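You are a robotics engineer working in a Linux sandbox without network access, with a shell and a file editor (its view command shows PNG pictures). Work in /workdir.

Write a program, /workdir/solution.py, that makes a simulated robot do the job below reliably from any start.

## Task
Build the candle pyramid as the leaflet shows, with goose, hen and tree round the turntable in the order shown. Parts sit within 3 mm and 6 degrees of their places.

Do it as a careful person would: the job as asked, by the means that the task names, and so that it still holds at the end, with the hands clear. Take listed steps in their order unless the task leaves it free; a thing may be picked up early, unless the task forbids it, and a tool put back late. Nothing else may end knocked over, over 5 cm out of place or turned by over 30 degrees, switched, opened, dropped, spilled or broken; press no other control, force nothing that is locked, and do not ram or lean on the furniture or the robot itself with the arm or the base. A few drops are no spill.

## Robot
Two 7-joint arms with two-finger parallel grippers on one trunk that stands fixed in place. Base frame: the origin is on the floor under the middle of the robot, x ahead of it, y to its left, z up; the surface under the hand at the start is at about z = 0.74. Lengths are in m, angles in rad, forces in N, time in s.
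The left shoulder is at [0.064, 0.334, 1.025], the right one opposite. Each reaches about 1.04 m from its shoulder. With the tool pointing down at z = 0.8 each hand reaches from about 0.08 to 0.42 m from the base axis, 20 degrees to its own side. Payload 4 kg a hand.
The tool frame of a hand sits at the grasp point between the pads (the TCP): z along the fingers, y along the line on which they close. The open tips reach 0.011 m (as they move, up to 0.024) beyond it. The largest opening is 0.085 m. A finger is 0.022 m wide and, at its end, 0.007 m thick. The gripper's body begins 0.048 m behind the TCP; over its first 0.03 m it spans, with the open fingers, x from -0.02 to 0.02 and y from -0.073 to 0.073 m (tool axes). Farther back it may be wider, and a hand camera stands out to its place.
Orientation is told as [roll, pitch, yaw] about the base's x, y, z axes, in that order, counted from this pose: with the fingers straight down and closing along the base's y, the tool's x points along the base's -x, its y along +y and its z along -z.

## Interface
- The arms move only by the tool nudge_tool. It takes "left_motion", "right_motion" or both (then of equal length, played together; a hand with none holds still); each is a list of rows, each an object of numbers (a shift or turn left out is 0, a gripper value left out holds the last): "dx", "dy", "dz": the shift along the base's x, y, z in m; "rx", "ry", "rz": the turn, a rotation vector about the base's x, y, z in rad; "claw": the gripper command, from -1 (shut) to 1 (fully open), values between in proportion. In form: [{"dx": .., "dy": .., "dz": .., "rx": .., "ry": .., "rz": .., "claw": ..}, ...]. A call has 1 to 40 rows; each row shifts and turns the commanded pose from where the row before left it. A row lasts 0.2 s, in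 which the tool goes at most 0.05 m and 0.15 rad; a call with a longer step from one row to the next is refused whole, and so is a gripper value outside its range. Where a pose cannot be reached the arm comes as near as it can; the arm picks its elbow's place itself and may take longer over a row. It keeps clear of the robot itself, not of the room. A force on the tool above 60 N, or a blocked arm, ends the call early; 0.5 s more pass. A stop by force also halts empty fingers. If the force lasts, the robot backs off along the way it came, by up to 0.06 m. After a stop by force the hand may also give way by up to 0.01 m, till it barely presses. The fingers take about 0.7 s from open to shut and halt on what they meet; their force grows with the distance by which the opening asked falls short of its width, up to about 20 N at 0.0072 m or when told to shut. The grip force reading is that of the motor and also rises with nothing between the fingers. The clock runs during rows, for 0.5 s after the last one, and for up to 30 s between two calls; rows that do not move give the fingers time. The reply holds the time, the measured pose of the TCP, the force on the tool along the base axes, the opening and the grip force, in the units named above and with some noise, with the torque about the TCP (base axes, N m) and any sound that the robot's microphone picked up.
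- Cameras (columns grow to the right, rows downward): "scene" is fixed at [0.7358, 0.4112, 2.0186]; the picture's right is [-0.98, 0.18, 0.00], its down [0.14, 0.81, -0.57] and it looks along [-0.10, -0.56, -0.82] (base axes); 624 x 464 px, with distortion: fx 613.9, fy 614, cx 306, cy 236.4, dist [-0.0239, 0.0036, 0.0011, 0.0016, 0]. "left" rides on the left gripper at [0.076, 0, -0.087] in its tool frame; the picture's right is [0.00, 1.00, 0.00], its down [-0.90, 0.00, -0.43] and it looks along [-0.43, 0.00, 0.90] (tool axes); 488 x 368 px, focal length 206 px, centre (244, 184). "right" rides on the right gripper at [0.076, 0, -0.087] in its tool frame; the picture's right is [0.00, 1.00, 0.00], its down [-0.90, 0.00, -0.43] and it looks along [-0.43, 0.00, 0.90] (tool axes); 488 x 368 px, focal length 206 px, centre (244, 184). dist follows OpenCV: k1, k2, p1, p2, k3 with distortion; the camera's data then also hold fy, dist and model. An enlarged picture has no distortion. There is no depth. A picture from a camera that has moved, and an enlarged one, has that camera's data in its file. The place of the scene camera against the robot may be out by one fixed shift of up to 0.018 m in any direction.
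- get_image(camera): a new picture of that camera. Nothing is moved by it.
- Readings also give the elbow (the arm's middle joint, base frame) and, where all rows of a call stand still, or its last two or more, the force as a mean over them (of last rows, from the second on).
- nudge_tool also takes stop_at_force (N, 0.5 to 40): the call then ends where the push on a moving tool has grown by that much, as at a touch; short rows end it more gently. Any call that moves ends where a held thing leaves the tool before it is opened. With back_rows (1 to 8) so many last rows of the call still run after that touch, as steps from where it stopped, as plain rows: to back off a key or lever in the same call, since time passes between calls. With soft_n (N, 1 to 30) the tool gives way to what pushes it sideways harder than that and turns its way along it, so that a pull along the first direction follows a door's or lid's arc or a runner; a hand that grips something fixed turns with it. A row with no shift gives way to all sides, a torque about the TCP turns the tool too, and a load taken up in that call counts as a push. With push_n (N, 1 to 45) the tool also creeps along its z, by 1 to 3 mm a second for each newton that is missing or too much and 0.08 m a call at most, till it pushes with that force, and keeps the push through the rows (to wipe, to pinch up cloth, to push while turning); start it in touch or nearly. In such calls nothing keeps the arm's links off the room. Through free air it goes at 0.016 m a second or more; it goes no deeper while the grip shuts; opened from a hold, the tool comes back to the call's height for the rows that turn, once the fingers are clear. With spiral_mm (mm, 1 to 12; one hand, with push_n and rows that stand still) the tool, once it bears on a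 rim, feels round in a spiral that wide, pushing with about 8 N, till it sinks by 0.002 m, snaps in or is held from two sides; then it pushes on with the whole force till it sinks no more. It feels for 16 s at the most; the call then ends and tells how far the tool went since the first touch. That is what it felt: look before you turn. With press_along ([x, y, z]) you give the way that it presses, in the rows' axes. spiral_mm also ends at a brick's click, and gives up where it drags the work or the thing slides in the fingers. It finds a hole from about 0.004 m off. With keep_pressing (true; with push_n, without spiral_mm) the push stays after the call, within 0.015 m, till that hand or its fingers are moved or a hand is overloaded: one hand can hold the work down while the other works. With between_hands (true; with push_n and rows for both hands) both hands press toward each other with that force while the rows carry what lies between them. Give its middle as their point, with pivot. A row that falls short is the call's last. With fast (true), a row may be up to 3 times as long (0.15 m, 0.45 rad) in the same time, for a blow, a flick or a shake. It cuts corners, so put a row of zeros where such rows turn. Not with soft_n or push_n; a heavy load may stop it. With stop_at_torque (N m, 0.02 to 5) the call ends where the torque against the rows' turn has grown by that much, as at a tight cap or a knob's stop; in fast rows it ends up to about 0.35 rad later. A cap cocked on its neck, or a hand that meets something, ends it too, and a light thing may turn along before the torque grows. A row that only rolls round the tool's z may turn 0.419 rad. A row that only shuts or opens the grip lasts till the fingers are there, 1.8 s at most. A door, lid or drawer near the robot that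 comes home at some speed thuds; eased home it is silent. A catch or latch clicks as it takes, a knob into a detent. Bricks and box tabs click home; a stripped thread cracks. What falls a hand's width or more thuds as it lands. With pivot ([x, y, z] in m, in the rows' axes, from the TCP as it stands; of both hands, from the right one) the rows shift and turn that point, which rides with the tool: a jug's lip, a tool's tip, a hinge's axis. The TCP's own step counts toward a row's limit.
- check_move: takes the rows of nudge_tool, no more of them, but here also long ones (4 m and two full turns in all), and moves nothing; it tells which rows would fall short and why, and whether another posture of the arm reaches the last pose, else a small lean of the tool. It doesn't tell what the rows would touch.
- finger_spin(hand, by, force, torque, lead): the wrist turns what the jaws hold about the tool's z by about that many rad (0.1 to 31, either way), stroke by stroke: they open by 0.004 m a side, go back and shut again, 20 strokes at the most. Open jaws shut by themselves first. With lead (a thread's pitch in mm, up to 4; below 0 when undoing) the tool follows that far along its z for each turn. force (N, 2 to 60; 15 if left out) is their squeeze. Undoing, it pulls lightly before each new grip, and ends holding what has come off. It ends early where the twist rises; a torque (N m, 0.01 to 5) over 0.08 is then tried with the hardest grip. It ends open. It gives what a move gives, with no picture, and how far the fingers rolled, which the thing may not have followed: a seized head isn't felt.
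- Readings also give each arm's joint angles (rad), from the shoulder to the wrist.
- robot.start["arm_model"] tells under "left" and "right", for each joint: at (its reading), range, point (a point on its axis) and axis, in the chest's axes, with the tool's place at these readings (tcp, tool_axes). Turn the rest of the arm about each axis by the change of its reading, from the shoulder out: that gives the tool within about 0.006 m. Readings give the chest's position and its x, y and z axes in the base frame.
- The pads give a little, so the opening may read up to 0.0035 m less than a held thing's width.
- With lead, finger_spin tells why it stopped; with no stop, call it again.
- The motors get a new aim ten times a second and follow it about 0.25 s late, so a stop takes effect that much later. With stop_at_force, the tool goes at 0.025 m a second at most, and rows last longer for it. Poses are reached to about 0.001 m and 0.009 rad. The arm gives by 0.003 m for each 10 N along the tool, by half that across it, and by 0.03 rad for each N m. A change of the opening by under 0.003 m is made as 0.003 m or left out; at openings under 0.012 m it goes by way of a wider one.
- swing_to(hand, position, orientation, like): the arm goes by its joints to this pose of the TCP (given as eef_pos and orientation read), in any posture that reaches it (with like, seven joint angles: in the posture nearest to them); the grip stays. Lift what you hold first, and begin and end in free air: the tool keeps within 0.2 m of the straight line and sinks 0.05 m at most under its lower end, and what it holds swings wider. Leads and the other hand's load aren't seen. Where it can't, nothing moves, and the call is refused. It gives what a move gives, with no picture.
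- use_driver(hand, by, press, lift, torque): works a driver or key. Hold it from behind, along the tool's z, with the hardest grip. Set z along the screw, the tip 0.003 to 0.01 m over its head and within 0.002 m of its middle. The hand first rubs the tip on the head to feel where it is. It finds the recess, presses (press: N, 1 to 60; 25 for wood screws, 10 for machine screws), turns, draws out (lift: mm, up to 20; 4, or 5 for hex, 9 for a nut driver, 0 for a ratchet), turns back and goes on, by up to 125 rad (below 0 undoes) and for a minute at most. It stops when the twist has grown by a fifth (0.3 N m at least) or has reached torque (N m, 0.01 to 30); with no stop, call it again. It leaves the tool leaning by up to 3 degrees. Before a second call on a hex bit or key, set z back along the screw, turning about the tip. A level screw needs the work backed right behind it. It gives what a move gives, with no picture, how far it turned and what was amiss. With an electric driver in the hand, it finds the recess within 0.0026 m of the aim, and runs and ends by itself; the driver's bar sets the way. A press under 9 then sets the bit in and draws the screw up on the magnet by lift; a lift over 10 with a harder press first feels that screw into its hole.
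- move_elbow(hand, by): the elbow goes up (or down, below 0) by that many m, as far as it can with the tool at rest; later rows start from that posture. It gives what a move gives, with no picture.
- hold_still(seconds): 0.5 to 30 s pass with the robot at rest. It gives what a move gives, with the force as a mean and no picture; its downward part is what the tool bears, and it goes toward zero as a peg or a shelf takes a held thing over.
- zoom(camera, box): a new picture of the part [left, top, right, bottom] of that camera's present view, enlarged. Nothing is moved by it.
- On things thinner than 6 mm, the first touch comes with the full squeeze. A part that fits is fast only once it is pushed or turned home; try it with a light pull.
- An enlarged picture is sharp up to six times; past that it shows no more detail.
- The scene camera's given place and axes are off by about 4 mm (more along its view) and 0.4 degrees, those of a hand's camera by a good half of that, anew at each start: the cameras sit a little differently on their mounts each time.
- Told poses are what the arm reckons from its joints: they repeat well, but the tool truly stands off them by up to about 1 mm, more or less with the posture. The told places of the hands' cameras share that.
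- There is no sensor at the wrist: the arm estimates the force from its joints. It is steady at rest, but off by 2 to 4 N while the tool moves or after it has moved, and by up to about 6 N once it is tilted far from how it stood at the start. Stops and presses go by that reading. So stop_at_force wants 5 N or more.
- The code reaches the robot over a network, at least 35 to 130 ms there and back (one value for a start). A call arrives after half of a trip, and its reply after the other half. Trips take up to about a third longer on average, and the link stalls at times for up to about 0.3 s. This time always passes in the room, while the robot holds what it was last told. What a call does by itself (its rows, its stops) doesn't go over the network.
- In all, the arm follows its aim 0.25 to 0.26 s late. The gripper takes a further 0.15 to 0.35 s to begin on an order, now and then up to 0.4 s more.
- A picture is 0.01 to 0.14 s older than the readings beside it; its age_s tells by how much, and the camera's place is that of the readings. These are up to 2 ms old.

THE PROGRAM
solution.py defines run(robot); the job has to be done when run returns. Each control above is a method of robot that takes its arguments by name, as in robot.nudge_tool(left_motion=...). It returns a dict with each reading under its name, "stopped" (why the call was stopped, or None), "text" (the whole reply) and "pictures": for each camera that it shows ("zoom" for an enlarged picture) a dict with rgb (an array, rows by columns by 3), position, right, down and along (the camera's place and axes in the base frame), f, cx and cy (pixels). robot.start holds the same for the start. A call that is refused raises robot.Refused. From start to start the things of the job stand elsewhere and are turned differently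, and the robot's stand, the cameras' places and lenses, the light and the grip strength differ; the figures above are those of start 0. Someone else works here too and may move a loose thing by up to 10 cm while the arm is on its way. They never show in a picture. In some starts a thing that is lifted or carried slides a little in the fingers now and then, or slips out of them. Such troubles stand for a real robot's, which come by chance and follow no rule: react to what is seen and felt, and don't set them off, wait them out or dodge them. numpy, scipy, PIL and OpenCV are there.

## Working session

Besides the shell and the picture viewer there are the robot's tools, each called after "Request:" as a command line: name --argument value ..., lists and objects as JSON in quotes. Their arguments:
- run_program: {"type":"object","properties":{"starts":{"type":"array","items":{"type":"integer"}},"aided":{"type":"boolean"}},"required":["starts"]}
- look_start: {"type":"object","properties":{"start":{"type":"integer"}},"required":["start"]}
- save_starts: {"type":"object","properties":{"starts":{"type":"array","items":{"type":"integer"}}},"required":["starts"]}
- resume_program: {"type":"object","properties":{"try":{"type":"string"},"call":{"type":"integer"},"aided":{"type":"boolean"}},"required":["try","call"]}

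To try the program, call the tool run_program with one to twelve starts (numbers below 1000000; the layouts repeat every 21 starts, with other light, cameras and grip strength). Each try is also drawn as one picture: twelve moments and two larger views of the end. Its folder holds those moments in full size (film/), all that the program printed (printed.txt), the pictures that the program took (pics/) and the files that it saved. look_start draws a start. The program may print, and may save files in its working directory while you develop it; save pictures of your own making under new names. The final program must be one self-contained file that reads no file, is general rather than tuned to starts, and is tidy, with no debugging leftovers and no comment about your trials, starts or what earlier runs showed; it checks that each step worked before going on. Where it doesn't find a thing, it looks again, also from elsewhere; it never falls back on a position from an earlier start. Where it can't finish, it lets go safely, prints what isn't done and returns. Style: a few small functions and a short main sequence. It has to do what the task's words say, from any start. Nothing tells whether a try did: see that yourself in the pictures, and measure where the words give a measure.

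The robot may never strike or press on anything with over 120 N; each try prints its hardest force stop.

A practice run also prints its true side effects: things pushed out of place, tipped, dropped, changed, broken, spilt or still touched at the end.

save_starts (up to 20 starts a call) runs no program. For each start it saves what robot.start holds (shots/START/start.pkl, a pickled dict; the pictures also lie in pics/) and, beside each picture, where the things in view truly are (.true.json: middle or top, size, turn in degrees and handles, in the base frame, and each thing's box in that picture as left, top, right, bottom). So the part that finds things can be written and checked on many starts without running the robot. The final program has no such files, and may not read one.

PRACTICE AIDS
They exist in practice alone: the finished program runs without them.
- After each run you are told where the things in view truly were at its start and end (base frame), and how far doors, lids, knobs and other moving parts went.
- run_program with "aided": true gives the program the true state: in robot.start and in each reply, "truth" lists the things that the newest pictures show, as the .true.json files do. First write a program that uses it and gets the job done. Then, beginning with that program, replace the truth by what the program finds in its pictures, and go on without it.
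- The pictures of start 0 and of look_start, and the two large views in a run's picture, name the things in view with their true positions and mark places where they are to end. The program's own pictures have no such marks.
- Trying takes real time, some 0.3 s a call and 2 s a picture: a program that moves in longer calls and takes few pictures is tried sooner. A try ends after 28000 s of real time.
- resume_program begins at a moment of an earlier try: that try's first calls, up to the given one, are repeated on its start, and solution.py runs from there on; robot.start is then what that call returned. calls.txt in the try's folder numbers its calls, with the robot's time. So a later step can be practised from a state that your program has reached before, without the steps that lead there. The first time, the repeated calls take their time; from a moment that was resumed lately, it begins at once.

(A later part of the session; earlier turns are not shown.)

```bash
cd /workdir && cat src/g_arm.py src/h_path.py src/i_grasp.py
```

```text
# ---------------------------------------------------------------- the robot's body

TOOL_DOWN = np.diag([-1.0, 1.0, -1.0])
FULL_OPENING = 0.085
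HAND_CAMERA = pose((0.076, 0, -0.087), axes=np.array([[0, -0.903, -0.4297], [1, 0, 0], [0, -0.4297, 0.903]]))
BALL = unit(np.random.default_rng(1).normal(size=(300, 3)))


def finger_tip(opening):
    """How far the finger tips reach beyond the TCP."""
    return np.sqrt(0.05715 ** 2 - (opening / 2 - 0.0049) ** 2) - 0.032


def link(start, end, radius, half_width):
    ends = np.vstack([polar(radius, np.arange(0, 360, 45))[:, :2] + at for at in (start, end)])
    return [Solid([(x, y, z) for x in (-half_width, half_width) for y, z in ends], OTHER, 4)]


@functools.cache
def hand_shape(opening_mm):
    half, tip = opening_mm / 2, finger_tip(opening_mm * MM) / MM
    solids = block((-20, 20), (-19, 19), (-80, -48), OTHER, spacing=4)
    solids += block((-30, 30), (-42, 42), (-105, -74), OTHER, 8, spacing=6)
    for side in (np.array([1, 1]), np.array([-1, 1])):
        inner, outer = np.array([half + 7.8, tip - 44.6]), np.array([half + 25.7, tip - 51])
        elbow = np.array([54.5 + 7.6 * half / 42.5, -63 - 24 * half / 42.5])
        solids += block((-11, 11), sorted(side[0] * np.array([half, half + 7])), (tip - 37.5, tip), OTHER)
        solids += link(side * (half + 7, tip - 24), side * outer, 6, 13.5) + link(side * inner, side * outer, 6, 13.5)
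        solids += link(side * (12.7, -76.6), side * inner, 6, 19.5) + link(side * outer, side * elbow, 6, 13.5)
        solids += link(side * (30.6, -83), side * elbow, 6, 10)
    return Shape(solids)


@functools.cache
def hand_points(opening_mm):
    """Places and radii of small balls on the hand's skin, close together at the finger tips."""
    shape = hand_shape(opening_mm)
    points = np.vstack([shape.corners, shape.skin[:, :3]])
    size = np.select([points[:, 2] > 0.002, points[:, 2] > -0.04], [0.003, 0.005], 0.009)
    keep = np.unique(np.c_[np.round(points / size[:, None]), size], axis=0, return_index=True)[1]
    return points[keep], 0.7 * (size[keep] - 0.003)


def whole_mm(opening):
    return 2 * round(opening / (2 * MM))


WRIST_BALLS = np.array([[0, 0, -0.115, 0.043], [0, 0, -0.145, 0.046], [0, 0, -0.175, 0.046], [0, 0, -0.21, 0.046],
                        [0.08, 0, -0.1, 0.034], [0.05, 0, -0.115, 0.025],
                        [-0.055, 0.022, -0.165, 0.028], [-0.055, -0.022, -0.165, 0.028]])


class Arm:
    """One arm: its kinematics, its latest readings and what it holds."""

    def __init__(self, start, side):
        model, chest = start["arm_model"][side], np.array(start["chest position"])
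        self.side, self.limits = side, np.array(model["range"])
        self.points, self.axes = np.array(model["point"]) + chest, unit(model["axis"])
        self.home = pose(model["tcp"] + chest, axes=Rotation.from_matrix(np.transpose(model["tool_axes"])).as_matrix())
        for j, angle in enumerate(model["at"]):
            back = pose(self.points[j], -angle * self.axes[j]) @ pose(-self.points[j])
            self.points[j:], self.axes[j:] = apply(back, self.points[j:]), self.axes[j:] @ back[:3, :3].T
            self.home = back @ self.home
        self.shoulder = np.r_[self.points[0, :2], self.points[1, 2]]
        self.lengths = np.diff(np.r_[self.points[[1, 3, 5], 2], self.home[2, 3]])
        self.camera = Camera(side, 3 * MM, 0.3 * DEG)
        self.held, self.grip, self.width = None, np.eye(4), 0.0
        self.read(start)
        self.aim = self.T

    def read(self, reply):
        get = lambda name: np.array(reply[f"{self.side}_{name}"])
        self.T = pose(get("eef_pos"), axes=Rotation.from_euler("xyz", get("orientation")).as_matrix() @ TOOL_DOWN)
        self.q, self.opening, self.force = get("joint angles"), float(get("gripper_width")), get("force")
        if self.held:
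            self.held.T = self.T @ self.grip

    def forward(self, q):
        """Tool poses, and the joints' places and axes, for a stack of postures."""
        R, shift, places, axes = np.eye(3), np.zeros((len(q), 3)), [], []
        for point, axis, angle in zip(self.points, self.axes, q.T[:, :, None, None]):
            places.append(R @ point + shift)
            K = np.cross(np.eye(3), axis)
            R = R @ (np.eye(3) + np.sin(angle) * K + (1 - np.cos(angle)) * K @ K)
            axes.append(R @ axis)
            shift = places[-1] - R @ point
        return pose(shift, axes=R) @ self.home, np.stack(places, 1), np.stack(axes, 1)

    def follow(self, q, T):
        """The postures next to q that put the tool at T, and whether they do within the joints' ranges."""
        q = np.broadcast_to(q, np.broadcast_shapes(q.shape, T.shape[:-2] + (7,))).reshape(-1, 7)
        for _ in range(7):
            tool, places, axes = self.forward(q)
            error = gap(tool, T)
            J = np.concatenate([np.cross(axes, tool[:, None, :3, 3] - places), axes], 2)
            step = (J @ np.linalg.solve(J.transpose(0, 2, 1) @ J + 1e-5 * np.eye(6), error[..., None]))[..., 0]
            q = q + step / np.maximum(1, norm(step) / 0.4)[:, None]
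        return q, (norm(error) < 5e-4) & (self.slack(q) > 0.06)

    def slack(self, q):
        return np.minimum(q - self.limits[:, 0], self.limits[:, 1] - q).min(-1)

    def postures(self, T):
        """Rough postures for a stack of tool poses, with what each costs (infinite: out of reach)."""
        upper, lower, hand = self.lengths
        reach = T[:, None, :3, 3] - hand * T[:, None, :3, 2] - self.shoulder
        bend = (norm(reach) ** 2 - upper ** 2 - lower ** 2) / (2 * upper * lower)
        elbow = np.arccos(np.clip(bend, -1, 1))
        lift = np.arctan2(lower * np.sin(elbow), upper + lower * bend)[..., None]
        swivel, out = np.linspace(-1.2, 1.2, 7), unit(reach)
        aside = unit(np.cross(Z, out))
        up = np.cos(swivel)[:, None] * np.cross(out, aside) + np.sin(swivel)[:, None] * aside
        z, y = np.cos(lift) * out + np.sin(lift) * up, np.cross(up, out)
        arm = np.stack([np.cross(y, z), y, z], -1)
        fore = arm @ pose(turn=elbow[..., None] * Y)[..., :3, :3]
        wrist = np.swapaxes(fore, -1, -2) @ T[:, None, :3, :3] @ self.home[:3, :3].T
        elbow = np.broadcast_to(elbow[..., None], z.shape[:2] + (1,))
        q = np.hstack([np.concatenate([zyz(arm, 1), elbow, zyz(wrist, k)], -1) for k in (1, -1)])
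        q *= np.sign(self.axes.sum(1))
        cost = (0.25 * np.tile(swivel, 2) ** 2 + 6 * np.maximum(0.4 - self.slack(q), 0)
                + 2 * np.maximum(0.35 - abs(q[..., 5]), 0) + 1.5 * np.maximum(0.6 - q[..., 3], 0))
        return q, np.where((self.slack(q) > 0.12) & (q[..., 3] > 0.25), cost, np.inf)

    def balls(self, q):
        """Middles and radii of balls that enclose the links and the wrist, for a stack of postures."""
        tool, places, _ = self.forward(q)
        runs = [(1, 3, 8), (3, 5, 7), (5, 6, 3)]
        middles = [places[:, a, None] + np.linspace(0.2 * (a == 1), 1, n, endpoint=False)[:, None]
                   * (places[:, b] - places[:, a])[:, None] for a, b, n in runs]
        radii = np.r_[np.repeat([0.065, 0.058, 0.055], [8, 7, 3]), WRIST_BALLS[:, 3]]
        return np.concatenate(middles + [apply(tool, WRIST_BALLS[:, :3])], 1), radii, tool

    def hand(self, opening=None):
        return hand_shape(whole_mm(self.opening if opening is None else opening))

    def cloud(self, q=None):
        """Points on the skin of the arm and its load."""
        middles, radii, tool = self.balls((self.q if q is None else q)[None])
        post = self.shoulder - np.outer(np.arange(0, 0.3, 0.04), Z)
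        balls = np.vstack([middles[0], post])[:, None] + np.r_[radii, [0.055] * len(post)][:, None, None] * BALL
        load = [apply(tool[0] @ self.grip, self.held.shape.skin[:, :3])] if self.held else []
        return np.vstack([balls.reshape(-1, 3), apply(tool[0], self.hand().skin[:, :3])] + load)


def body_of(arms, q=None):
    """The hands' shapes, and balls for the rest of the arms, as they stand now (or would in posture q)."""
    middles, radii, tools = zip(*[arm.balls((arm.q if q is None else q)[None]) for arm in arms])
    return [(arm.hand(), T[0]) for arm, T in zip(arms, tools)], np.hstack(middles)[0], 0.92 * np.hstack(radii)


def zyz(R, way):
    return np.stack([np.arctan2(way * R[..., 1, 2], way * R[..., 0, 2]), way * np.arccos(np.clip(R[..., 2, 2], -1, 1)),
                     np.arctan2(way * R[..., 2, 1], -way * R[..., 2, 0])], -1)


# ---------------------------------------------------------------- free space and paths

LEVERS = np.array([0.8, 0.8, 0.5, 0.6, 0.3, 0.33, 0.1])     # about how far a joint's turn of 1 rad takes the hand


class Space:
    """What an arm has to keep clear of: the table's top and a cloud of points."""

    def __init__(self, table, clouds):
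        self.table, self.tree = table, cKDTree(np.vstack(clouds), balanced_tree=False)

    def clearance(self, points, radii=0.0, limit=0.03):
        """The least room round each set of points (or balls), counted up to limit."""
        far = self.tree.query(points, distance_upper_bound=limit + np.max(radii))[0]
        return np.minimum((np.minimum(far, points[..., 2] - self.table) - radii).min(-1), limit)

    def between_fingers(self, tool, width):
        """Whether anything lies in the space that the fingers sweep as they shut to this width."""
        half = np.array([0.011, (width + GRIP_PLAY) / 2 + 0.007, 0.02])
        middle = tool @ pose((finger_tip(width) - half[2]) * Z)
        near = self.tree.data[self.tree.query_ball_point(middle[:3, 3], norm(half + 2 * MM))]
        return (abs(apply(inv(middle), near)) < half + 1.5 * MM).all(1).any()


class Body:
    """An arm with a given opening and load, thinned out for checking paths."""

    def __init__(self, arm, space, opening=None, load=None):
        self.arm, self.space = arm, space
        points = arm.hand(opening).skin[:, :3]
        if load is not None:
            points = np.vstack([points, load])
        self.points = points[np.unique(np.round(points / 0.012), axis=0, return_index=True)[1]]

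    def room(self, q, limit=0.03):
        middles, radii, tool = self.arm.balls(q)
        return np.minimum(self.space.clearance(middles, radii, limit),
                          self.space.clearance(apply(tool, self.points), 4 * MM, limit))

    def waypoints(self, ends, rng):
        """Postures drawn back from either end, the same with the other end's wrist, and blends of them."""
        steps = [[0, 0, 0.04], [0, 0, 0.1], [0, 0, 0.18], [-0.05, 0, 0.04], [-0.1, 0, 0.1], [-0.15, 0, 0.2]]
        nodes = []
        for q, far, T in zip(ends, ends[::-1], self.arm.forward(ends)[0]):
            out = unit((T[:3, 3] - self.arm.shoulder) * [1, 1, 0])
            tools = np.vstack([pose(np.array(steps) @ [out, np.cross(Z, out), Z]) @ T, T @ pose(np.outer((-0.04, -0.1), Z))])
            drawn, ok = self.arm.follow(q, tools)
            drawn = np.vstack([drawn[ok], q - np.outer((0.2, 0.45, 0.8), np.eye(7)[1])])
            nodes += [drawn, np.where(np.arange(7) < 4, drawn, far)]
        nodes = np.vstack(nodes)
        a, b = rng.choice(nodes, (2, 50))
        blends = a + rng.uniform(0, 1, (50, 1)) * (b - a) + rng.normal(size=a.shape) * rng.uniform(0, 0.4, (50, 1))
        return np.vstack([nodes, blends])

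    def path(self, start, goal):
        """Postures that lead from start to goal by straight swings, or None."""
        rng, ends = np.random.default_rng(0), np.array([start, goal])
        margins = self.room(ends) - 2 * MM

        def free(q):
            need = np.minimum((margins + 0.04 * abs(q[:, None] - ends) @ LEVERS).min(1), TRAVEL_ROOM)
            return (self.room(q) >= need) & (self.arm.slack(q) > min(0.1, *self.arm.slack(ends)) - 0.01)

        def passable(a, b):
            q = np.linspace(a, b, int(abs(b - a) @ LEVERS / 0.025) + 5)
            return all(free(q[k::4]).all() for k in (1, 3, 2, 0))

        if passable(start, goal):
            return [goal]
        nodes, known = ends, {(0, 1): False}
        for _ in range(3):
            fresh = self.waypoints(ends, rng)[0 if nodes is ends else -50:]
            nodes = np.vstack([nodes, fresh[free(fresh)]])
            cost = abs(nodes[:, None] - nodes).max(2) + 0.2 * norm(nodes[:, None] - nodes) + 0.5
            for _ in range(120):
                for (a, b), ok in known.items():
                    cost[a, b] = cost[b, a] = cost[a, b] if ok else np.inf
                total, before = dijkstra(cost, indices=0, return_predecessors=True)
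                if np.isinf(total[1]):
                    break
                route = [1]
                while route[0]:
                    route.insert(0, before[route[0]])
                for edge in zip(route, route[1:]):
                    if not known.setdefault(edge, known.get(edge) or passable(*nodes[list(edge)])):
                        break
                else:
                    return list(nodes[route[1:]])
        return None


# ---------------------------------------------------------------- ways to hold the parts

def holds(point, width, tilts, cost=0.0, bites=(10,), across=Y, up=Z):
    """Grasps at a point of a part: they close along across and come from up, tilted about across.

    The bite is how far the finger tips reach past the point. Rows are tool pose, width and cost.
    """
    rows = []
    for tilt, side, bite in itertools.product(tilts, (1, -1), bites):
        y, z = side * unit(across), -pose(turn=unit(across) * tilt * DEG)[:3, :3] @ unit(up)
        tool = pose(np.multiply(point, MM) - z * (finger_tip(width * MM) - bite * MM),
                    axes=np.array([np.cross(y, z), y, z]).T)
        rows.append((tool, width * MM, cost + 0.06 * max(0, 7 - bite)))
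    return rows


def rolled(degrees):
    """Closing line and way in of a grasp that is rolled about the part's x."""
    R = pose(turn=X * degrees * DEG)[:3, :3]
    return dict(across=R @ Y, up=R @ Z)


def tilts(low, high):
    return range(low, high + 1, 15)


def bird_holds(width, height):
    rows = holds((0, 0, 3), 22, tilts(90, 180), 1.5, (4,), X, Z) + holds((0, 0, 3), 22, tilts(-180, -90), 1.5, (4,), X, Z)
    for roll in (0, 15, -15, 30, -30, 45, -45, 65, -65, 90, -90):
        girth = 2 * np.hypot(width * np.cos(roll * DEG), height * np.sin(roll * DEG))
        for x in (-1, -7):
            rows += holds((x, 0, 21), girth, range(-60, 61, 20), 0.008 * abs(roll) - 0.03 * x, (6,), **rolled(roll))
    return rows


def vane_holds():
    rows = holds((14, 0, 5), 10.2, tilts(135, 180), 1, (3.5,))
    for x, bite in ((14, 3.5), (19, 2.5), (14, 0), (19, 0)):
        rows += holds((x, 0, 5), 10.2, [t for t in tilts(-75, 75) if bite or abs(t) > 20], 0, (bite,))
    for roll in (90, -90):
        rows += holds((16, 0, 5.25), 10.5, tilts(-60, 45), 1, (1, 3.5), **rolled(roll))
    for x, cost in ((55, 1.2), (88, 1.5)):
        rows += holds((x, 0, 5), 2.5, range(0, 360, 20), cost, (8,), **rolled(BLADE_ROLL + 90))
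    return rows


def grasp_rows(kind):
    """A kind's grasps, and how many times a turn about its z repeats them."""
    if kind == "turntable":
        return sum((holds((0, 0, z), 8, tilts(0, 135), c) for z, c in ((70, 0), (105, 0.1), (148, 0.3))), []), 24
    if kind == "column":
        return (holds((0, 0, 64), 15.4, tilts(45, 135)) + holds((0, 0, 114.7), 19, tilts(0, 120), 0.3)
                + holds((0, 0, 14.5), 19, tilts(60, 180), 1)), 24
    if kind == "candle":
        return sum((holds((0, 0, z), 14, tilts(0, 180), c) for z, c in ((14, 0.5), (42, 0), (61, 0.1))), []), 24
    if kind == "yoke":
        return sum((holds((0, y, 6), 18, tilts(-180, 165), 0.2 * (y > 40), (2, 4.5), X) for y in (33, 44)), []), 3
    if kind == "hub":
        return holds((0, 0, 42), 15.8, tilts(0, 105), 0, (6, 11)) + holds((0, 0, 17), 62, tilts(0, 180), 0.6, (7,)), 24
    if kind == "tree":
        crown = [holds((0, 0, 37), 26.8, tilts(0, 105), 0.008 * abs(r), (7,), **rolled(r)) for r in (0, 25, -25)]
        return sum(crown, []) + holds((0, 0, 3), 22, tilts(90, 180), 1.5, (4,)), 24
    if kind == "vane":
        return vane_holds(), 1
    return bird_holds(*{"goose": (8.4, 8.2), "hen": (8.4, 8.7)}[kind]), 1


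@functools.cache
def grasps_of(kind):
    """Tool poses in the part's frame, widths and costs of the grasps that suit it, and their symmetry."""
    rows, repeats = grasp_rows(kind)
    skin = SHAPES[kind].skin[:, :3]
    space = Space(-1, [skin])

    def suits(tool, width, _):
        local, tip = apply(inv(tool), skin), finger_tip(width)
        between = (abs(local[:, 0]) < 0.011) & (local[:, 2] < tip) & (local[:, 2] > tip - 0.0375)
        points, radii = hand_points(whole_mm(width + GRIP_PLAY))
        return (between.any() and abs(local[between, 1]).max() < width / 2 + (1.7 if kind == "goose" else 0.7) * MM
                and space.clearance(apply(backed(tool), points), radii).min() > GRIP_ROOM)

    tools, widths, costs = map(np.array, zip(*[row for row in rows if suits(*row)]))
    return tools, widths, costs, yawed(np.arange(repeats) * 2 * np.pi / repeats)


def backed(tool, shares=(0, 0.15, 0.35, 0.65, 1)):
    return tool @ pose(np.outer(shares, -STAND_OFF * Z))


class Access:
    """What it costs an arm to get at tool poses (a row of them for each grasp) and to lift from there.

    The costs start out hopeful; settle checks the best pose of one row in full.
    """

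    def __init__(self, arm, space, tools, widths, lift, costs=0.0):
        self.arm, self.space, self.tools, self.widths, self.lift = arm, space, tools, widths, lift
        self.cost, self.posture = np.full(tools.shape[:2], np.inf), {}
        free = norm(tools[..., :3, 3] - arm.lengths[2] * tools[..., :3, 2] - arm.shoulder) < arm.lengths[:2].sum()
        free[free] = space.clearance(apply(tools[free], WRIST_BALLS[:, :3]), WRIST_BALLS[:, 3], 0.004) > 0.003
        for k in np.nonzero(free.any(1))[0]:
            points, radii = (v[::23] for v in hand_points(whole_mm(widths[k] + GRIP_PLAY)))
            free[k, free[k]] = space.clearance(apply(tools[k, free[k]], points), radii, 0.003) > GRIP_ROOM
        if free.any():
            self.cost[free] = self.postures(tools[free])[1].min(1)
        self.cost += costs

    def postures(self, tools):
        q, cost = self.arm.postures(tools)
        return q, cost + 0.12 * abs(q - self.arm.q).max(-1)

    def settle(self, k):
        """Check the best pose of row k; returns whether that had been done before."""
        m = self.cost[k].argmin()
        if (k, m) in self.posture:
            return True
        tool, (points, radii) = self.tools[k, m], hand_points(whole_mm(self.widths[k] + GRIP_PLAY))
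        way = np.vstack([backed(tool), pose(np.outer((0.15, 0.4, 0.7, 1), self.lift)) @ tool])
        hand = apply(way, points)
        room = 0 if self.space.between_fingers(tool, self.widths[k]) else self.space.clearance(hand, radii, 0.01).min()
        (q,), (cost,) = self.postures(tool[None])
        for j in np.argsort(cost)[:3] if room > GRIP_ROOM else ():
            postures, ok = self.arm.follow(q[j], way[[0, 4, 8]])
            if np.isfinite(cost[j]) and ok.all() and self.space.clearance(*self.arm.balls(postures)[:2]).min() > 0.006:
                self.cost[k, m] += cost[j] - cost.min() + 60 * (0.01 - room) + np.maximum(0.3 - postures[:, 3], 0).sum()
                self.posture[k, m] = postures
                return False
        self.cost[k, m] = np.inf
        return False

    def best(self, k):
        """Index, tool pose and postures (at the part, backed off, lifted) of row k's best pose."""
        m = self.cost[k].argmin()
        return m, self.tools[k, m], self.posture[k, m]


class Exchange:
    """What it costs to pass a part from each grasp to each other one, checked in full as it is asked for."""

    def __init__(self, tools, widths, turns):
        self.tools, self.widths, self.turns, self.checked = tools, widths, turns, {}
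        self.takers = turns @ tools[:, None]
        balls = np.vstack([WRIST_BALLS[[0, 2, 4]], [[0, 0, -0.07, 0.03], [0, 0, -0.02, 0.02], [0, 0, 0.012, 0.011]]])
        places = apply(self.takers, balls[:, :3])
        self.cost = np.empty((len(tools),) + self.takers.shape[:2])
        for k, tool in enumerate(tools):
            room = (norm(places[:, :, None] - apply(tool, balls[:, :3])[:, None]) - balls[:, 3] - balls[:, 3:]).min((2, 3))
            facing = self.takers[..., :3, 2] @ tool[:3, 2]
            self.cost[k] = np.where((room > 0) & (facing < 0.4), 0.4 * (1 + facing) + 25 * np.maximum(0.03 - room, 0), np.inf)

    def settle(self, k, j):
        m = self.cost[k, j].argmin()
        if (k, j, m) in self.checked:
            return True
        (giver, pad), (taker, radii) = (hand_points(whole_mm(self.widths[i] + GRIP_PLAY)) for i in (k, j))
        wrist = (WRIST_BALLS[:, None, :3] + WRIST_BALLS[:, 3, None, None] * BALL[:100]).reshape(-1, 3)
        space = Space(-1, [apply(backed(self.tools[k], (0, 0.4, 1)), np.vstack([giver, wrist])).reshape(-1, 3)])
        way = backed(self.takers[j, m], (0, 0.4, 1))
        room = min(space.clearance(apply(way, taker), radii).min(),
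                   space.clearance(apply(way, WRIST_BALLS[:, :3]), WRIST_BALLS[:, 3]).min())
        self.cost[k, j, m] += 30 * (0.03 - room) if room > HANDS_ROOM else np.inf
        self.checked[k, j, m] = True
        return False


def cheapest_chain(first, last, costs, exchange, passes):
    """The grasps, one after the other, that take a part from first to last with so many passes; and their cost."""
    for _ in range(2500):
        totals, steps = [first.cost.min(1) + costs], exchange.cost.min(2) + costs if passes else None
        for _ in range(passes):
            totals.append((totals[-1][:, None] + steps).min(0))
        end = totals[-1] + last.cost.min(1)
        chain = [end.argmin()]
        if np.isinf(end[chain[0]]):
            break
        for total in totals[-2::-1]:
            chain.insert(0, (total + steps[:, chain[0]]).argmin())
        if first.settle(chain[0]) and last.settle(chain[-1]) and all(map(exchange.settle, chain, chain[1:]) if passes else ()):
            return end.min(), chain
    return np.inf, None
```

```bash
cd /workdir && cat src/j_rig.py src/k_task.py
```

```text
# ---------------------------------------------------------------- moving and looking

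class Trouble(Exception):
    """A step did not go as planned."""


class Rig:
    """The robot, and the things known to be round it."""

    def __init__(self, robot):
        self.robot, self.table, self.things = robot, Table(), []
        self.headroom = 0.24
        self.arms = [Arm(robot.start, side) for side in ("left", "right")]
        self.scene = Camera("scene", 12 * MM, 0.5 * DEG)
        self.lenses = {name: dict(picture) for name, picture in robot.start["pictures"].items()}

    def call(self, control, **arguments):
        try:
            reply = getattr(self.robot, control)(**arguments)
        except self.robot.Refused as refusal:
            raise Trouble(f"{control} was refused: {refusal}") from None
        for arm in self.arms:
            if f"{arm.side}_eef_pos" in reply:
                arm.read(reply)
        return reply

    def other(self, arm):
        return self.arms[arm is self.arms[0]]

    def clouds(self, without=()):
        return [apply(t.T, t.shape.skin[:, :3]) for t in self.things if t not in without]

    def body(self, arm):
        """The arm as it is now, among everything else as it is now."""
        space = Space(self.table.height + self.headroom, self.clouds([arm.held]) + [self.other(arm).cloud()])
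        return Body(arm, space, load=apply(arm.grip, arm.held.shape.skin[:, :3]) if arm.held else None)

    def swing(self, arm, path):
        """Go through these postures, in swings short enough to keep the tool near a straight line."""
        for q in path:
            tools = arm.forward(np.linspace(arm.q, q, 21))[0]
            way, T = tools[:, :3, 3], tools[-1]
            straight = norm(way - np.linspace(way[0], way[-1], 21)).max() < 0.15
            if straight and way[:, 2].min() > way[[0, -1], 2].min() - 0.03 and self.swung(arm, q, T):
                continue
            if abs(q - arm.q).max() > 0.25:
                self.swing(arm, np.linspace(arm.q, q, 3)[1:])
            elif stopped := self.slide(arm, T, pace=0.02):
                raise Trouble(f"the {arm.side} arm was stopped on its way: {stopped}")

    def swung(self, arm, q, T):
        """One swing; False if the robot will not make it."""
        angles = Rotation.from_matrix(T[:3, :3] @ TOOL_DOWN).as_euler("xyz")
        try:
            reply = self.call("swing_to", hand=arm.side, position=T[:3, 3].tolist(), orientation=angles.tolist(),
                              like=q.tolist())
        except Trouble as trouble:
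            self.note("refused", str(trouble)[:60])
            return False
        arm.aim = arm.T if reply["stopped"] else T
        if reply["stopped"]:
            raise Trouble(f"the {arm.side} arm was stopped on its way: {reply['stopped']}")
        return True

    def slide(self, arm, *goals, opening=None, pace=0.03, **options):
        """Move the tool through these poses in straight lines; returns why it was stopped, if it was."""
        rows, poses = [], (arm.aim,) + goals
        for start, goal in zip(poses, goals):
            step = gap(start, goal)
            count = int(max(norm(step[:3]) / pace, norm(step[3:]) / (4 * pace))) + 1
            rows += [dict(zip(("dx", "dy", "dz", "rx", "ry", "rz"), (step / count).tolist())) for _ in range(count)]
        if opening is not None:
            rows = rows or [{}]
            rows[0]["claw"] = float(np.clip(2 * opening / FULL_OPENING - 1, -1, 1))
        for first in range(0, len(rows), 40):
            stopped = self.call("nudge_tool", **{f"{arm.side}_motion": rows[first:first + 40]}, **options)["stopped"]
            if stopped:
                break
        arm.aim = arm.T if stopped or norm(gap(arm.T, poses[-1])[:3]) > 5 * MM else poses[-1]
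        return stopped

    def snap(self, arm, points=None):
        """A picture from a hand's camera (or, with no arm, the scene's), enlarged to frame these points."""
        camera = arm.camera if arm else self.scene
        lens = self.lenses[camera.name]
        whole = View(lens, camera)
        if arm:
            whole.told = arm.T @ HAND_CAMERA
        low, high = np.zeros(2), whole.size.astype(float)
        if points is not None:
            pixels = np.clip(whole.project(points)[0], 0, whole.size)
            half = whole.size / 2 * np.clip((np.ptp(pixels, axis=0) / whole.size).max(), 1 / 6, 1)
            middle = np.clip((pixels.min(0) + pixels.max(0)) / 2, half, whole.size - half)
            low, high = middle - half, middle + half
        reply = self.call("zoom", camera=camera.name, box=np.r_[low, high].round(1).tolist())
        return View(reply["pictures"]["zoom"], camera, body_of(self.arms), points is not None)

    def evidence(self, views):
        return Evidence(views, self.things, self.table)

    def note(self, *_):
        pass

    def in_the_way(self, arm, cloud):
        return Body(arm, Space(-1, [cloud])).room(arm.q[None], ARMS_ROOM + MM)[0] < ARMS_ROOM

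    def go(self, arm, goal, onward=()):
        """Swing an arm to a posture; the other arm, if it is free, makes way for that and for the onward ones."""
        other, taken = self.other(arm), np.vstack([arm.cloud(q) for q in (goal, *onward)])
        path = None if not other.held and self.in_the_way(other, taken) else self.body(arm).path(arm.q, goal)
        if not path and not other.held:
            self.park(other, taken)
            path = self.body(arm).path(arm.q, goal)
        if not path:
            raise Trouble(f"no way was found for the {arm.side} arm")
        self.swing(arm, path)

    def travel(self, arm, tools, costs=0.0, taken=None):
        """Take the tool to the best of these poses that it can get to and that is clear of the taken space."""
        body = self.body(arm)
        q, cost = arm.postures(tools)
        cost = cost + np.reshape(costs, (-1, 1)) + 0.4 * abs(q - arm.q).max(-1)
        order = np.argsort(cost, axis=None)[:min(2400, np.isfinite(cost).sum())]
        kept = Body(arm, Space(-1, [self.other(arm).cloud() if taken is None else taken]))
        tries = 0
        for batch in np.array_split(order, len(order) // 24 + 1) if len(order) else ():
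            goals, ok = arm.follow(q.reshape(-1, 7)[batch], tools[batch // q.shape[1]])
            ok &= (body.room(goals) > TRAVEL_ROOM) & (kept.room(goals, ARMS_ROOM + MM) > ARMS_ROOM)
            if ok.any():
                if path := body.path(arm.q, goals[ok][0]):
                    return self.swing(arm, path)
                if (tries := tries + 1) > 3:
                    break
        raise Trouble(f"no way was found for the {arm.side} arm")

    def park(self, arm, taken=None):
        """Draw an arm back to its own side, high up and where it hides little from the scene's camera."""
        places = arm.shoulder + polar(0.36, np.sign(arm.shoulder[1]) * np.arange(-20, 81, 20), 0.03)
        turns = pose(turn=np.outer((0, -0.6), Y))[:, None] @ yawed(np.arange(0, 360, 30) * DEG)
        tools = pose(places[:, None, None], axes=turns[..., :3, :3] @ TOOL_DOWN).reshape(-1, 4, 4)
        eye, along = (np.array(self.lenses["scene"][key]) for key in ("position", "along"))
        ways = unit((self.things[0].T[:3, 3] - eye) if self.things else along)
        aside = np.arccos(unit(tools[:, :3, 3] - 0.15 * tools[:, :3, 2] - eye) @ ways)
        self.travel(arm, tools, 8 * np.maximum(0.55 - aside, 0), taken)

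    def meeting(self, giver, tool, width):
        """Postures in which the giver holds its part out and the other hand stands off a grasp of it."""
        taker, rng = self.other(giver), np.random.default_rng(0)
        ground = np.array([t.T[:3, 3] for t in self.things if t is not giver.held and t.kind != "leaflet"])
        places = (rng.dirichlet([1, 1, 1], 4000)[..., None] * rng.choice(ground, (4000, 3))).sum(1)
        places[:, 2] = self.table.height + rng.uniform(0.1, 0.36, len(places))
        parts = pose(places, axes=Rotation.random(len(places), rng).as_matrix())
        tools = [parts @ inv(giver.grip), parts @ tool]
        options = [arm.postures(T) for arm, T in zip((giver, taker), tools)]
        costs = [cost + 0.2 * abs(q - arm.q).max(-1) for arm, (q, cost) in zip((giver, taker), options)]
        total = costs[0].min(1) + costs[1].min(1) + 4 * (places[:, 2] - self.table.height)
        space = Space(self.table.height, self.clouds([giver.held]))
        load = apply(giver.grip, giver.held.shape.skin[:, :3])
        bodies = Body(giver, space, load=load), Body(taker, space, width + GRIP_PLAY)
        for i in np.argsort(total)[:min(300, np.isfinite(total).sum())]:
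            found = [arm.follow(q[i, cost[i].argmin()], backed(T[i], (0, 1)))
                     for arm, (q, _), cost, T in zip((giver, taker), options, costs, tools)]
            if all(ok.all() and body.room(q).min() > TRAVEL_ROOM for body, (q, ok) in zip(bodies, found)):
                (a, radii), (b, _) = (arm.balls(q[:1])[:2] for arm, (q, _) in zip((giver, taker), found))
                if (norm(a[0, :18, None] - b[0]) - radii[:18, None] - radii).min() > 0.03:
                    return found[0][0][0], found[1][0]
        raise Trouble(f"no place was found to pass the {giver.held.kind} from hand to hand")


def viewpoints(target, distance, ways, raised=15):
    """Tool poses whose camera sees the target from these directions, a little above the picture's middle."""
    ways = unit(np.atleast_2d(ways))
    across = unit(np.cross(Z, ways) + 1e-6 * Y)
    eyes = pose(target + distance * ways, axes=np.stack([across, np.cross(across, ways), -ways], -1))
    rolls = yawed(np.arange(0, 360, 30) * DEG) @ pose(turn=-raised * DEG * X) @ inv(HAND_CAMERA)
    return (eyes[:, None] @ rolls).reshape(-1, 4, 4)


def bearing(azimuth, elevation):
    return polar(np.cos(np.multiply(elevation, DEG)), azimuth, np.sin(np.multiply(elevation, DEG)))


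# ---------------------------------------------------------------- seats

LOOSE = np.repeat([3 * MM, 4 * DEG], 3)
STEADY = np.array([2 * MM, 2 * MM, 1 * MM, 0.2 * DEG, 0.2 * DEG, 1 * DEG])
PIVOTED = np.array([2 * MM, 2 * MM, 1 * MM, 2 * DEG, 2 * DEG, 10 * DEG])

# How far a part goes into (or over) what takes it, and how many turns about its z are as good.
FITS = {"turntable": (14, 24), "goose": (4, 1), "hen": (4, 1), "tree": (4, 24), "column": (12, 24), "yoke": (47, 3),
        "candle": (16, 24), "hub": (16, 24), "vane": (19, 1)}


class Seat:
    """A place for a part of some kind on another thing."""

    def __init__(self, kind, anchor, at, yaw=0):
        self.kind, self.anchor, self.local = kind, anchor, pose(np.multiply(at, MM), Z * yaw * DEG)
        self.depth, self.repeats = FITS[kind][0] * MM, FITS[kind][1]

    def poses(self):
        return self.anchor.T @ self.local @ yawed(np.arange(self.repeats) * 2 * np.pi / self.repeats)

    def nearest(self, T, height=0.0):
        """The pose at this height over the seat that is turned most like T."""
        R = (inv(self.anchor.T @ self.local) @ T)[:3, :3]
        yaw, step = np.arctan2(R[1, 0] - R[0, 1], R[0, 0] + R[1, 1]), 2 * np.pi / self.repeats
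        return self.anchor.T @ self.local @ pose(height * Z, Z * (yaw if self.repeats > 6 else step * round(yaw / step)))

    def error(self, T):
        """Shift and turn of a part at T from the seat, in the seat's axes."""
        return gap(np.eye(4), inv(self.nearest(T)) @ T)


# ---------------------------------------------------------------- measuring

def carry(rig, anchor, change):
    for thing in rig.things:
        if thing.seat and thing.seat.anchor is anchor:
            thing.T = change @ thing.T
            carry(rig, thing, change)


def refit(rig, things, views, spreads, **options):
    before = [thing.T for thing in things]
    errors = fit(things, views, spreads, rig.things, **options)
    for thing, T in zip(things, before):
        carry(rig, thing, thing.T @ inv(T))
    for arm in rig.arms:
        if arm.held in things:
            arm.grip = inv(arm.T) @ arm.held.T
    return errors


def outline(thing, grow=1.25):
    middle = thing.shape.middle
    return apply(thing.T, middle + grow * (thing.shape.corners - middle))


def watch(rig, worker, postures, seat):
    """Bring the other arm's camera to where it will see a part over its seat, from another side than the worker's."""
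    arm, tool = rig.other(worker), worker.forward(postures[:1])[0][0]
    part = Thing(worker.held.kind, pose(seat.depth * seat.anchor.T[:3, 2]) @ tool @ worker.grip)
    points, normals = near_seat(part, seat)
    middle, things = points.mean(0), [part] + [t for t in rig.things if t is not worker.held]
    sight, body = unit((tool @ HAND_CAMERA)[:3, 3] - middle), body_of([worker], postures[0])
    taken = np.vstack([worker.cloud(q) for q in postures])

    def cost(eye):
        way = unit(eye - middle)
        seen = in_sight(eye, points[normals @ way > 0.1], things, body).mean()
        return 4 * (1 - seen) + 3 * (way @ sight) ** 2 + 3 * norm(eye - middle) + way[2] ** 2

    ways = bearing(*grid(range(0, 360, 20), (22, 38, 55)).T)
    eyes = [(distance, way) for distance in (0.27, 0.36, 0.48) for way in ways]
    tools = np.array([viewpoints(middle, *eye) for eye in eyes])
    costs = arm.postures(tools.reshape(-1, 4, 4))[1].min(1).reshape(len(eyes), -1)
    costs = np.array([cost(middle + distance * way) if np.isfinite(c).any() else np.inf
                      for (distance, way), c in zip(eyes, costs)])
    camera = arm.T @ HAND_CAMERA
    x, y, z = apply(inv(camera), middle[None])[0]
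    framed = abs(x) < 0.8 * z and -0.65 * z < y < 0.15 * z
    if not framed or cost(camera[:3, 3]) > costs.min() + 1.2 or rig.in_the_way(arm, taken):
        try:
            rig.travel(arm, tools.reshape(-1, 4, 4), np.repeat(costs, tools.shape[1]), taken)
        except Trouble:
            rig.note("no observer")


def near_seat(thing, seat):
    """Points and normals on a part and its anchor round the joint between them."""
    joint = seat.nearest(thing.T, seat.depth / 2)[:3, 3]
    rows = []
    for t in (thing, seat.anchor):
        skin = np.c_[apply(t.T, t.shape.skin[:, :3]), t.shape.skin[:, 3:6] @ t.T[:3, :3].T]
        skin = skin[norm(skin[:, :3] - joint) < max(0.035, 0.6 * thing.shape.radius)]
        rows.append(skin[::len(skin) // 60 + 1])
    return np.hsplit(np.vstack(rows), 2)


def measure(rig, thing, seat, reach=3 * MM):
    """Fit a part and its anchor in the same pictures; returns the part's error from its seat."""
    points = np.vstack([outline(thing), seat.nearest(thing.T)[:3, 3] + 0.05 * BALL])
    views = [rig.snap(arm, points) for arm in (*rig.arms, None)]
    refit(rig, [thing, seat.anchor], views, [LOOSE, STEADY if seat.anchor.kind == "base" else PIVOTED], reach=reach)
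    error = seat.error(thing.T)
    rig.note("measure", thing, seat.anchor, views, error)
    return error


# ---------------------------------------------------------------- planning a part's way

def lift_of(thing):
    """How a part is first moved: out of a socket along its axis, else straight up."""
    return 0.035 * (thing.T[:3, 2] if thing.T[2, 2] > np.cos(6 * DEG) else Z)


def plan(rig, thing, seats):
    """The arms and grasps, in their order, that bring a part to one of the seats."""
    tools, widths, costs, turns = grasps_of(thing.kind)
    holder = next((arm for arm in rig.arms if arm.held is thing), None)
    if holder:
        tools, widths, costs = np.vstack([tools, [inv(holder.grip)]]), np.r_[widths, holder.width], np.r_[costs, 0]
    space = Space(rig.table.height, rig.clouds([thing]))
    places = np.vstack([seat.poses() for seat in seats])
    lift = places[0, :3, 2] * (seats[0].depth + HOVER)

    @functools.cache
    def first(arm):
        if holder:
            return Holding(len(tools), arm is holder)
        return Access(arm, space, thing.T @ turns @ tools[:, None], widths, lift_of(thing))

    last = functools.cache(lambda arm: Access(arm, space, places @ tools[:, None], widths, lift))
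    exchange = functools.cache(lambda: Exchange(tools, widths, turns))
    best = np.inf, None
    for passes in range(3):
        for arm in [holder] if holder else rig.arms:
            end = rig.other(arm) if passes % 2 else arm
            if best[0] > passes * PASS_COST:
                cost, chain = cheapest_chain(first(arm), last(end), costs, exchange() if passes else None, passes)
                best = min(best, (cost + passes * PASS_COST, arm, end, chain), key=lambda b: b[0])
    if np.isinf(best[0]):
        raise Trouble(f"no way was found to bring the {thing.kind} to its place")
    cost, arm, end, chain = best
    rig.note("plan", thing, cost, arm.side, chain, widths[chain])
    if not holder:
        return functools.partial(pick, rig, arm, thing, widths[chain[0]], *first(arm).best(chain[0])[1:])
    if len(chain) > 1:
        taker = exchange().takers[chain[1], exchange().cost[chain[0], chain[1]].argmin()]
        return functools.partial(hand_over, rig, arm, widths[chain[1]], taker)
    index, _, postures = last(arm).best(chain[0])
    return functools.partial(put, rig, arm, seats[index // seats[0].repeats], postures)


class Holding:
    """Stands in for an Access where the part is in the hand already, by the last of the grasps."""

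    def __init__(self, count, held):
        self.cost = np.where(held & (np.arange(count) == count - 1), 0, np.inf)[:, None]

    def settle(self, _):
        return True


# ---------------------------------------------------------------- handling the parts

def close_on(rig, arm, thing, width, tool):
    """From a stand-off, move in to a grasp (given in the part's frame) and shut the fingers."""
    goal = thing.T @ tool
    rig.slide(arm, *backed(goal, (0.8, 0.25)))
    if stopped := rig.slide(arm, goal, pace=0.005, stop_at_force=10):
        rig.slide(arm, *backed(arm.T, [0.8]))
        raise Trouble(f"the fingers met something on the way to the {thing.kind}: {stopped}")
    rig.note("at grasp", gap(arm.T, goal))
    rig.slide(arm, opening=0)
    rig.note("closed", arm.opening, width, arm.force)
    arm.held, arm.grip, arm.width = thing, inv(arm.T) @ thing.T, width


def let_go(rig, arm):
    rig.slide(arm, opening=arm.width + GRIP_PLAY)
    arm.held = None
    rig.slide(arm, *backed(arm.aim, [0.3]), pace=0.01)
    rig.slide(arm, *backed(arm.aim, [0.7]))


def pick(rig, arm, thing, width, tool, postures):
    tool = inv(thing.T) @ tool
    rig.slide(arm, opening=width + GRIP_PLAY)
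    rig.go(arm, postures[1], postures[::2])
    views = [rig.snap(camera, outline(thing, 1.5)) for camera in (arm, None)]
    before = thing.T
    refit(rig, [thing], views, [LOOSE])
    rig.note("look", thing, views, gap(before, thing.T))
    lift = lift_of(thing)
    close_on(rig, arm, thing, width, tool)
    rig.slide(arm, pose(lift) @ arm.aim, pace=0.01)
    rig.note("lifted", arm.opening, arm.force)


def hand_over(rig, giver, width, tool):
    taker, thing = rig.other(giver), giver.held
    giving, taking = rig.meeting(giver, tool, width)
    rig.slide(taker, opening=width + GRIP_PLAY)
    rig.go(giver, giving)
    rig.go(taker, taking[1])
    views = [rig.snap(camera, outline(thing, 1.5)) for camera in (*rig.arms, None)]
    before = thing.T
    refit(rig, [thing], views, [LOOSE])
    rig.note("look", thing, views, gap(before, thing.T))
    close_on(rig, taker, thing, width, tool)
    let_go(rig, giver)


def put(rig, arm, seat, postures):
    thing = arm.held
    watch(rig, arm, postures, seat)
    rig.go(arm, postures[2])
    watch(rig, arm, postures, seat)
    measure(rig, thing, seat)
    for _ in range(5):
        for _ in range(3):
            rig.slide(arm, seat.nearest(thing.T, seat.depth + 3 * MM) @ inv(arm.grip), pace=0.01)
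            measure(rig, thing, seat)
            off = seat.error(arm.aim @ arm.grip)
            rig.note("aim", off)
            if norm(off[:2]) < 0.5 * MM and norm(off[3:]) < 1 * DEG:
                break
        goals = [seat.nearest(thing.T, h) @ inv(arm.grip) for h in (seat.depth + 1.5 * MM, -0.5 * MM)]
        stopped = rig.slide(arm, *goals, pace=0.002, stop_at_force=6)
        rig.note("down", stopped, seat.error(thing.T), arm.force)
        if measure(rig, thing, seat)[2] < 2 * MM or thing.kind in ("hub", "candle"):
            break
    else:
        raise Trouble(f"the {thing.kind} would not go in")
    let_go(rig, arm)
    thing.seat = seat
    measure(rig, thing, seat)


def install(rig, thing, seats):
    for _ in range(6):
        plan(rig, thing, seats)()
        if thing.seat:
            return


def seats_for(rig, kind):
    """The seats that a part of this kind may take."""
    (base,), (turntable,), (hub,) = (all_of(rig, k) for k in ("base", "turntable", "hub"))
    if kind == "turntable":
        return [Seat(kind, base, 31 * Z)]
    if kind == "column":
        return [Seat(kind, base, polar(SOCKET_CIRCLE, a, 31.8)) for a in THIRDS]
    if kind == "yoke":
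        return [Seat(kind, base, 148.8 * Z)]
    if kind == "candle":
        return [Seat(kind, base, polar(CUP_CIRCLE, a + 180, 32)) for a in THIRDS]
    if kind == "hub":
        return [Seat(kind, turntable, 148.3 * Z)]
    if kind == "vane":
        return [Seat(kind, hub, polar(HOLE_CIRCLE, a, 28.1), a) for a in SIXTHS]
    angles = THIRDS
    for other in FIGURES:
        if seat := all_of(rig, other)[0].seat:
            angles = [np.arctan2(*seat.local[1::-1, 3]) / DEG + 120 * (FIGURES.index(kind) - FIGURES.index(other))]
    return [Seat(kind, turntable, polar(RING_CIRCLE, a, 22), a + 90) for a in angles]


def free_seats(rig, kind):
    taken = [t.seat.local[:3, 3] for t in all_of(rig, kind) if t.seat]
    return [seat for seat in seats_for(rig, kind) if all(norm(seat.local[:3, 3] - at) > MM for at in taken)]


FIGURES = ("goose", "hen", "tree")
STEPS = ("turntable",) + FIGURES + ("column", "yoke", "candle", "hub", "vane")
```

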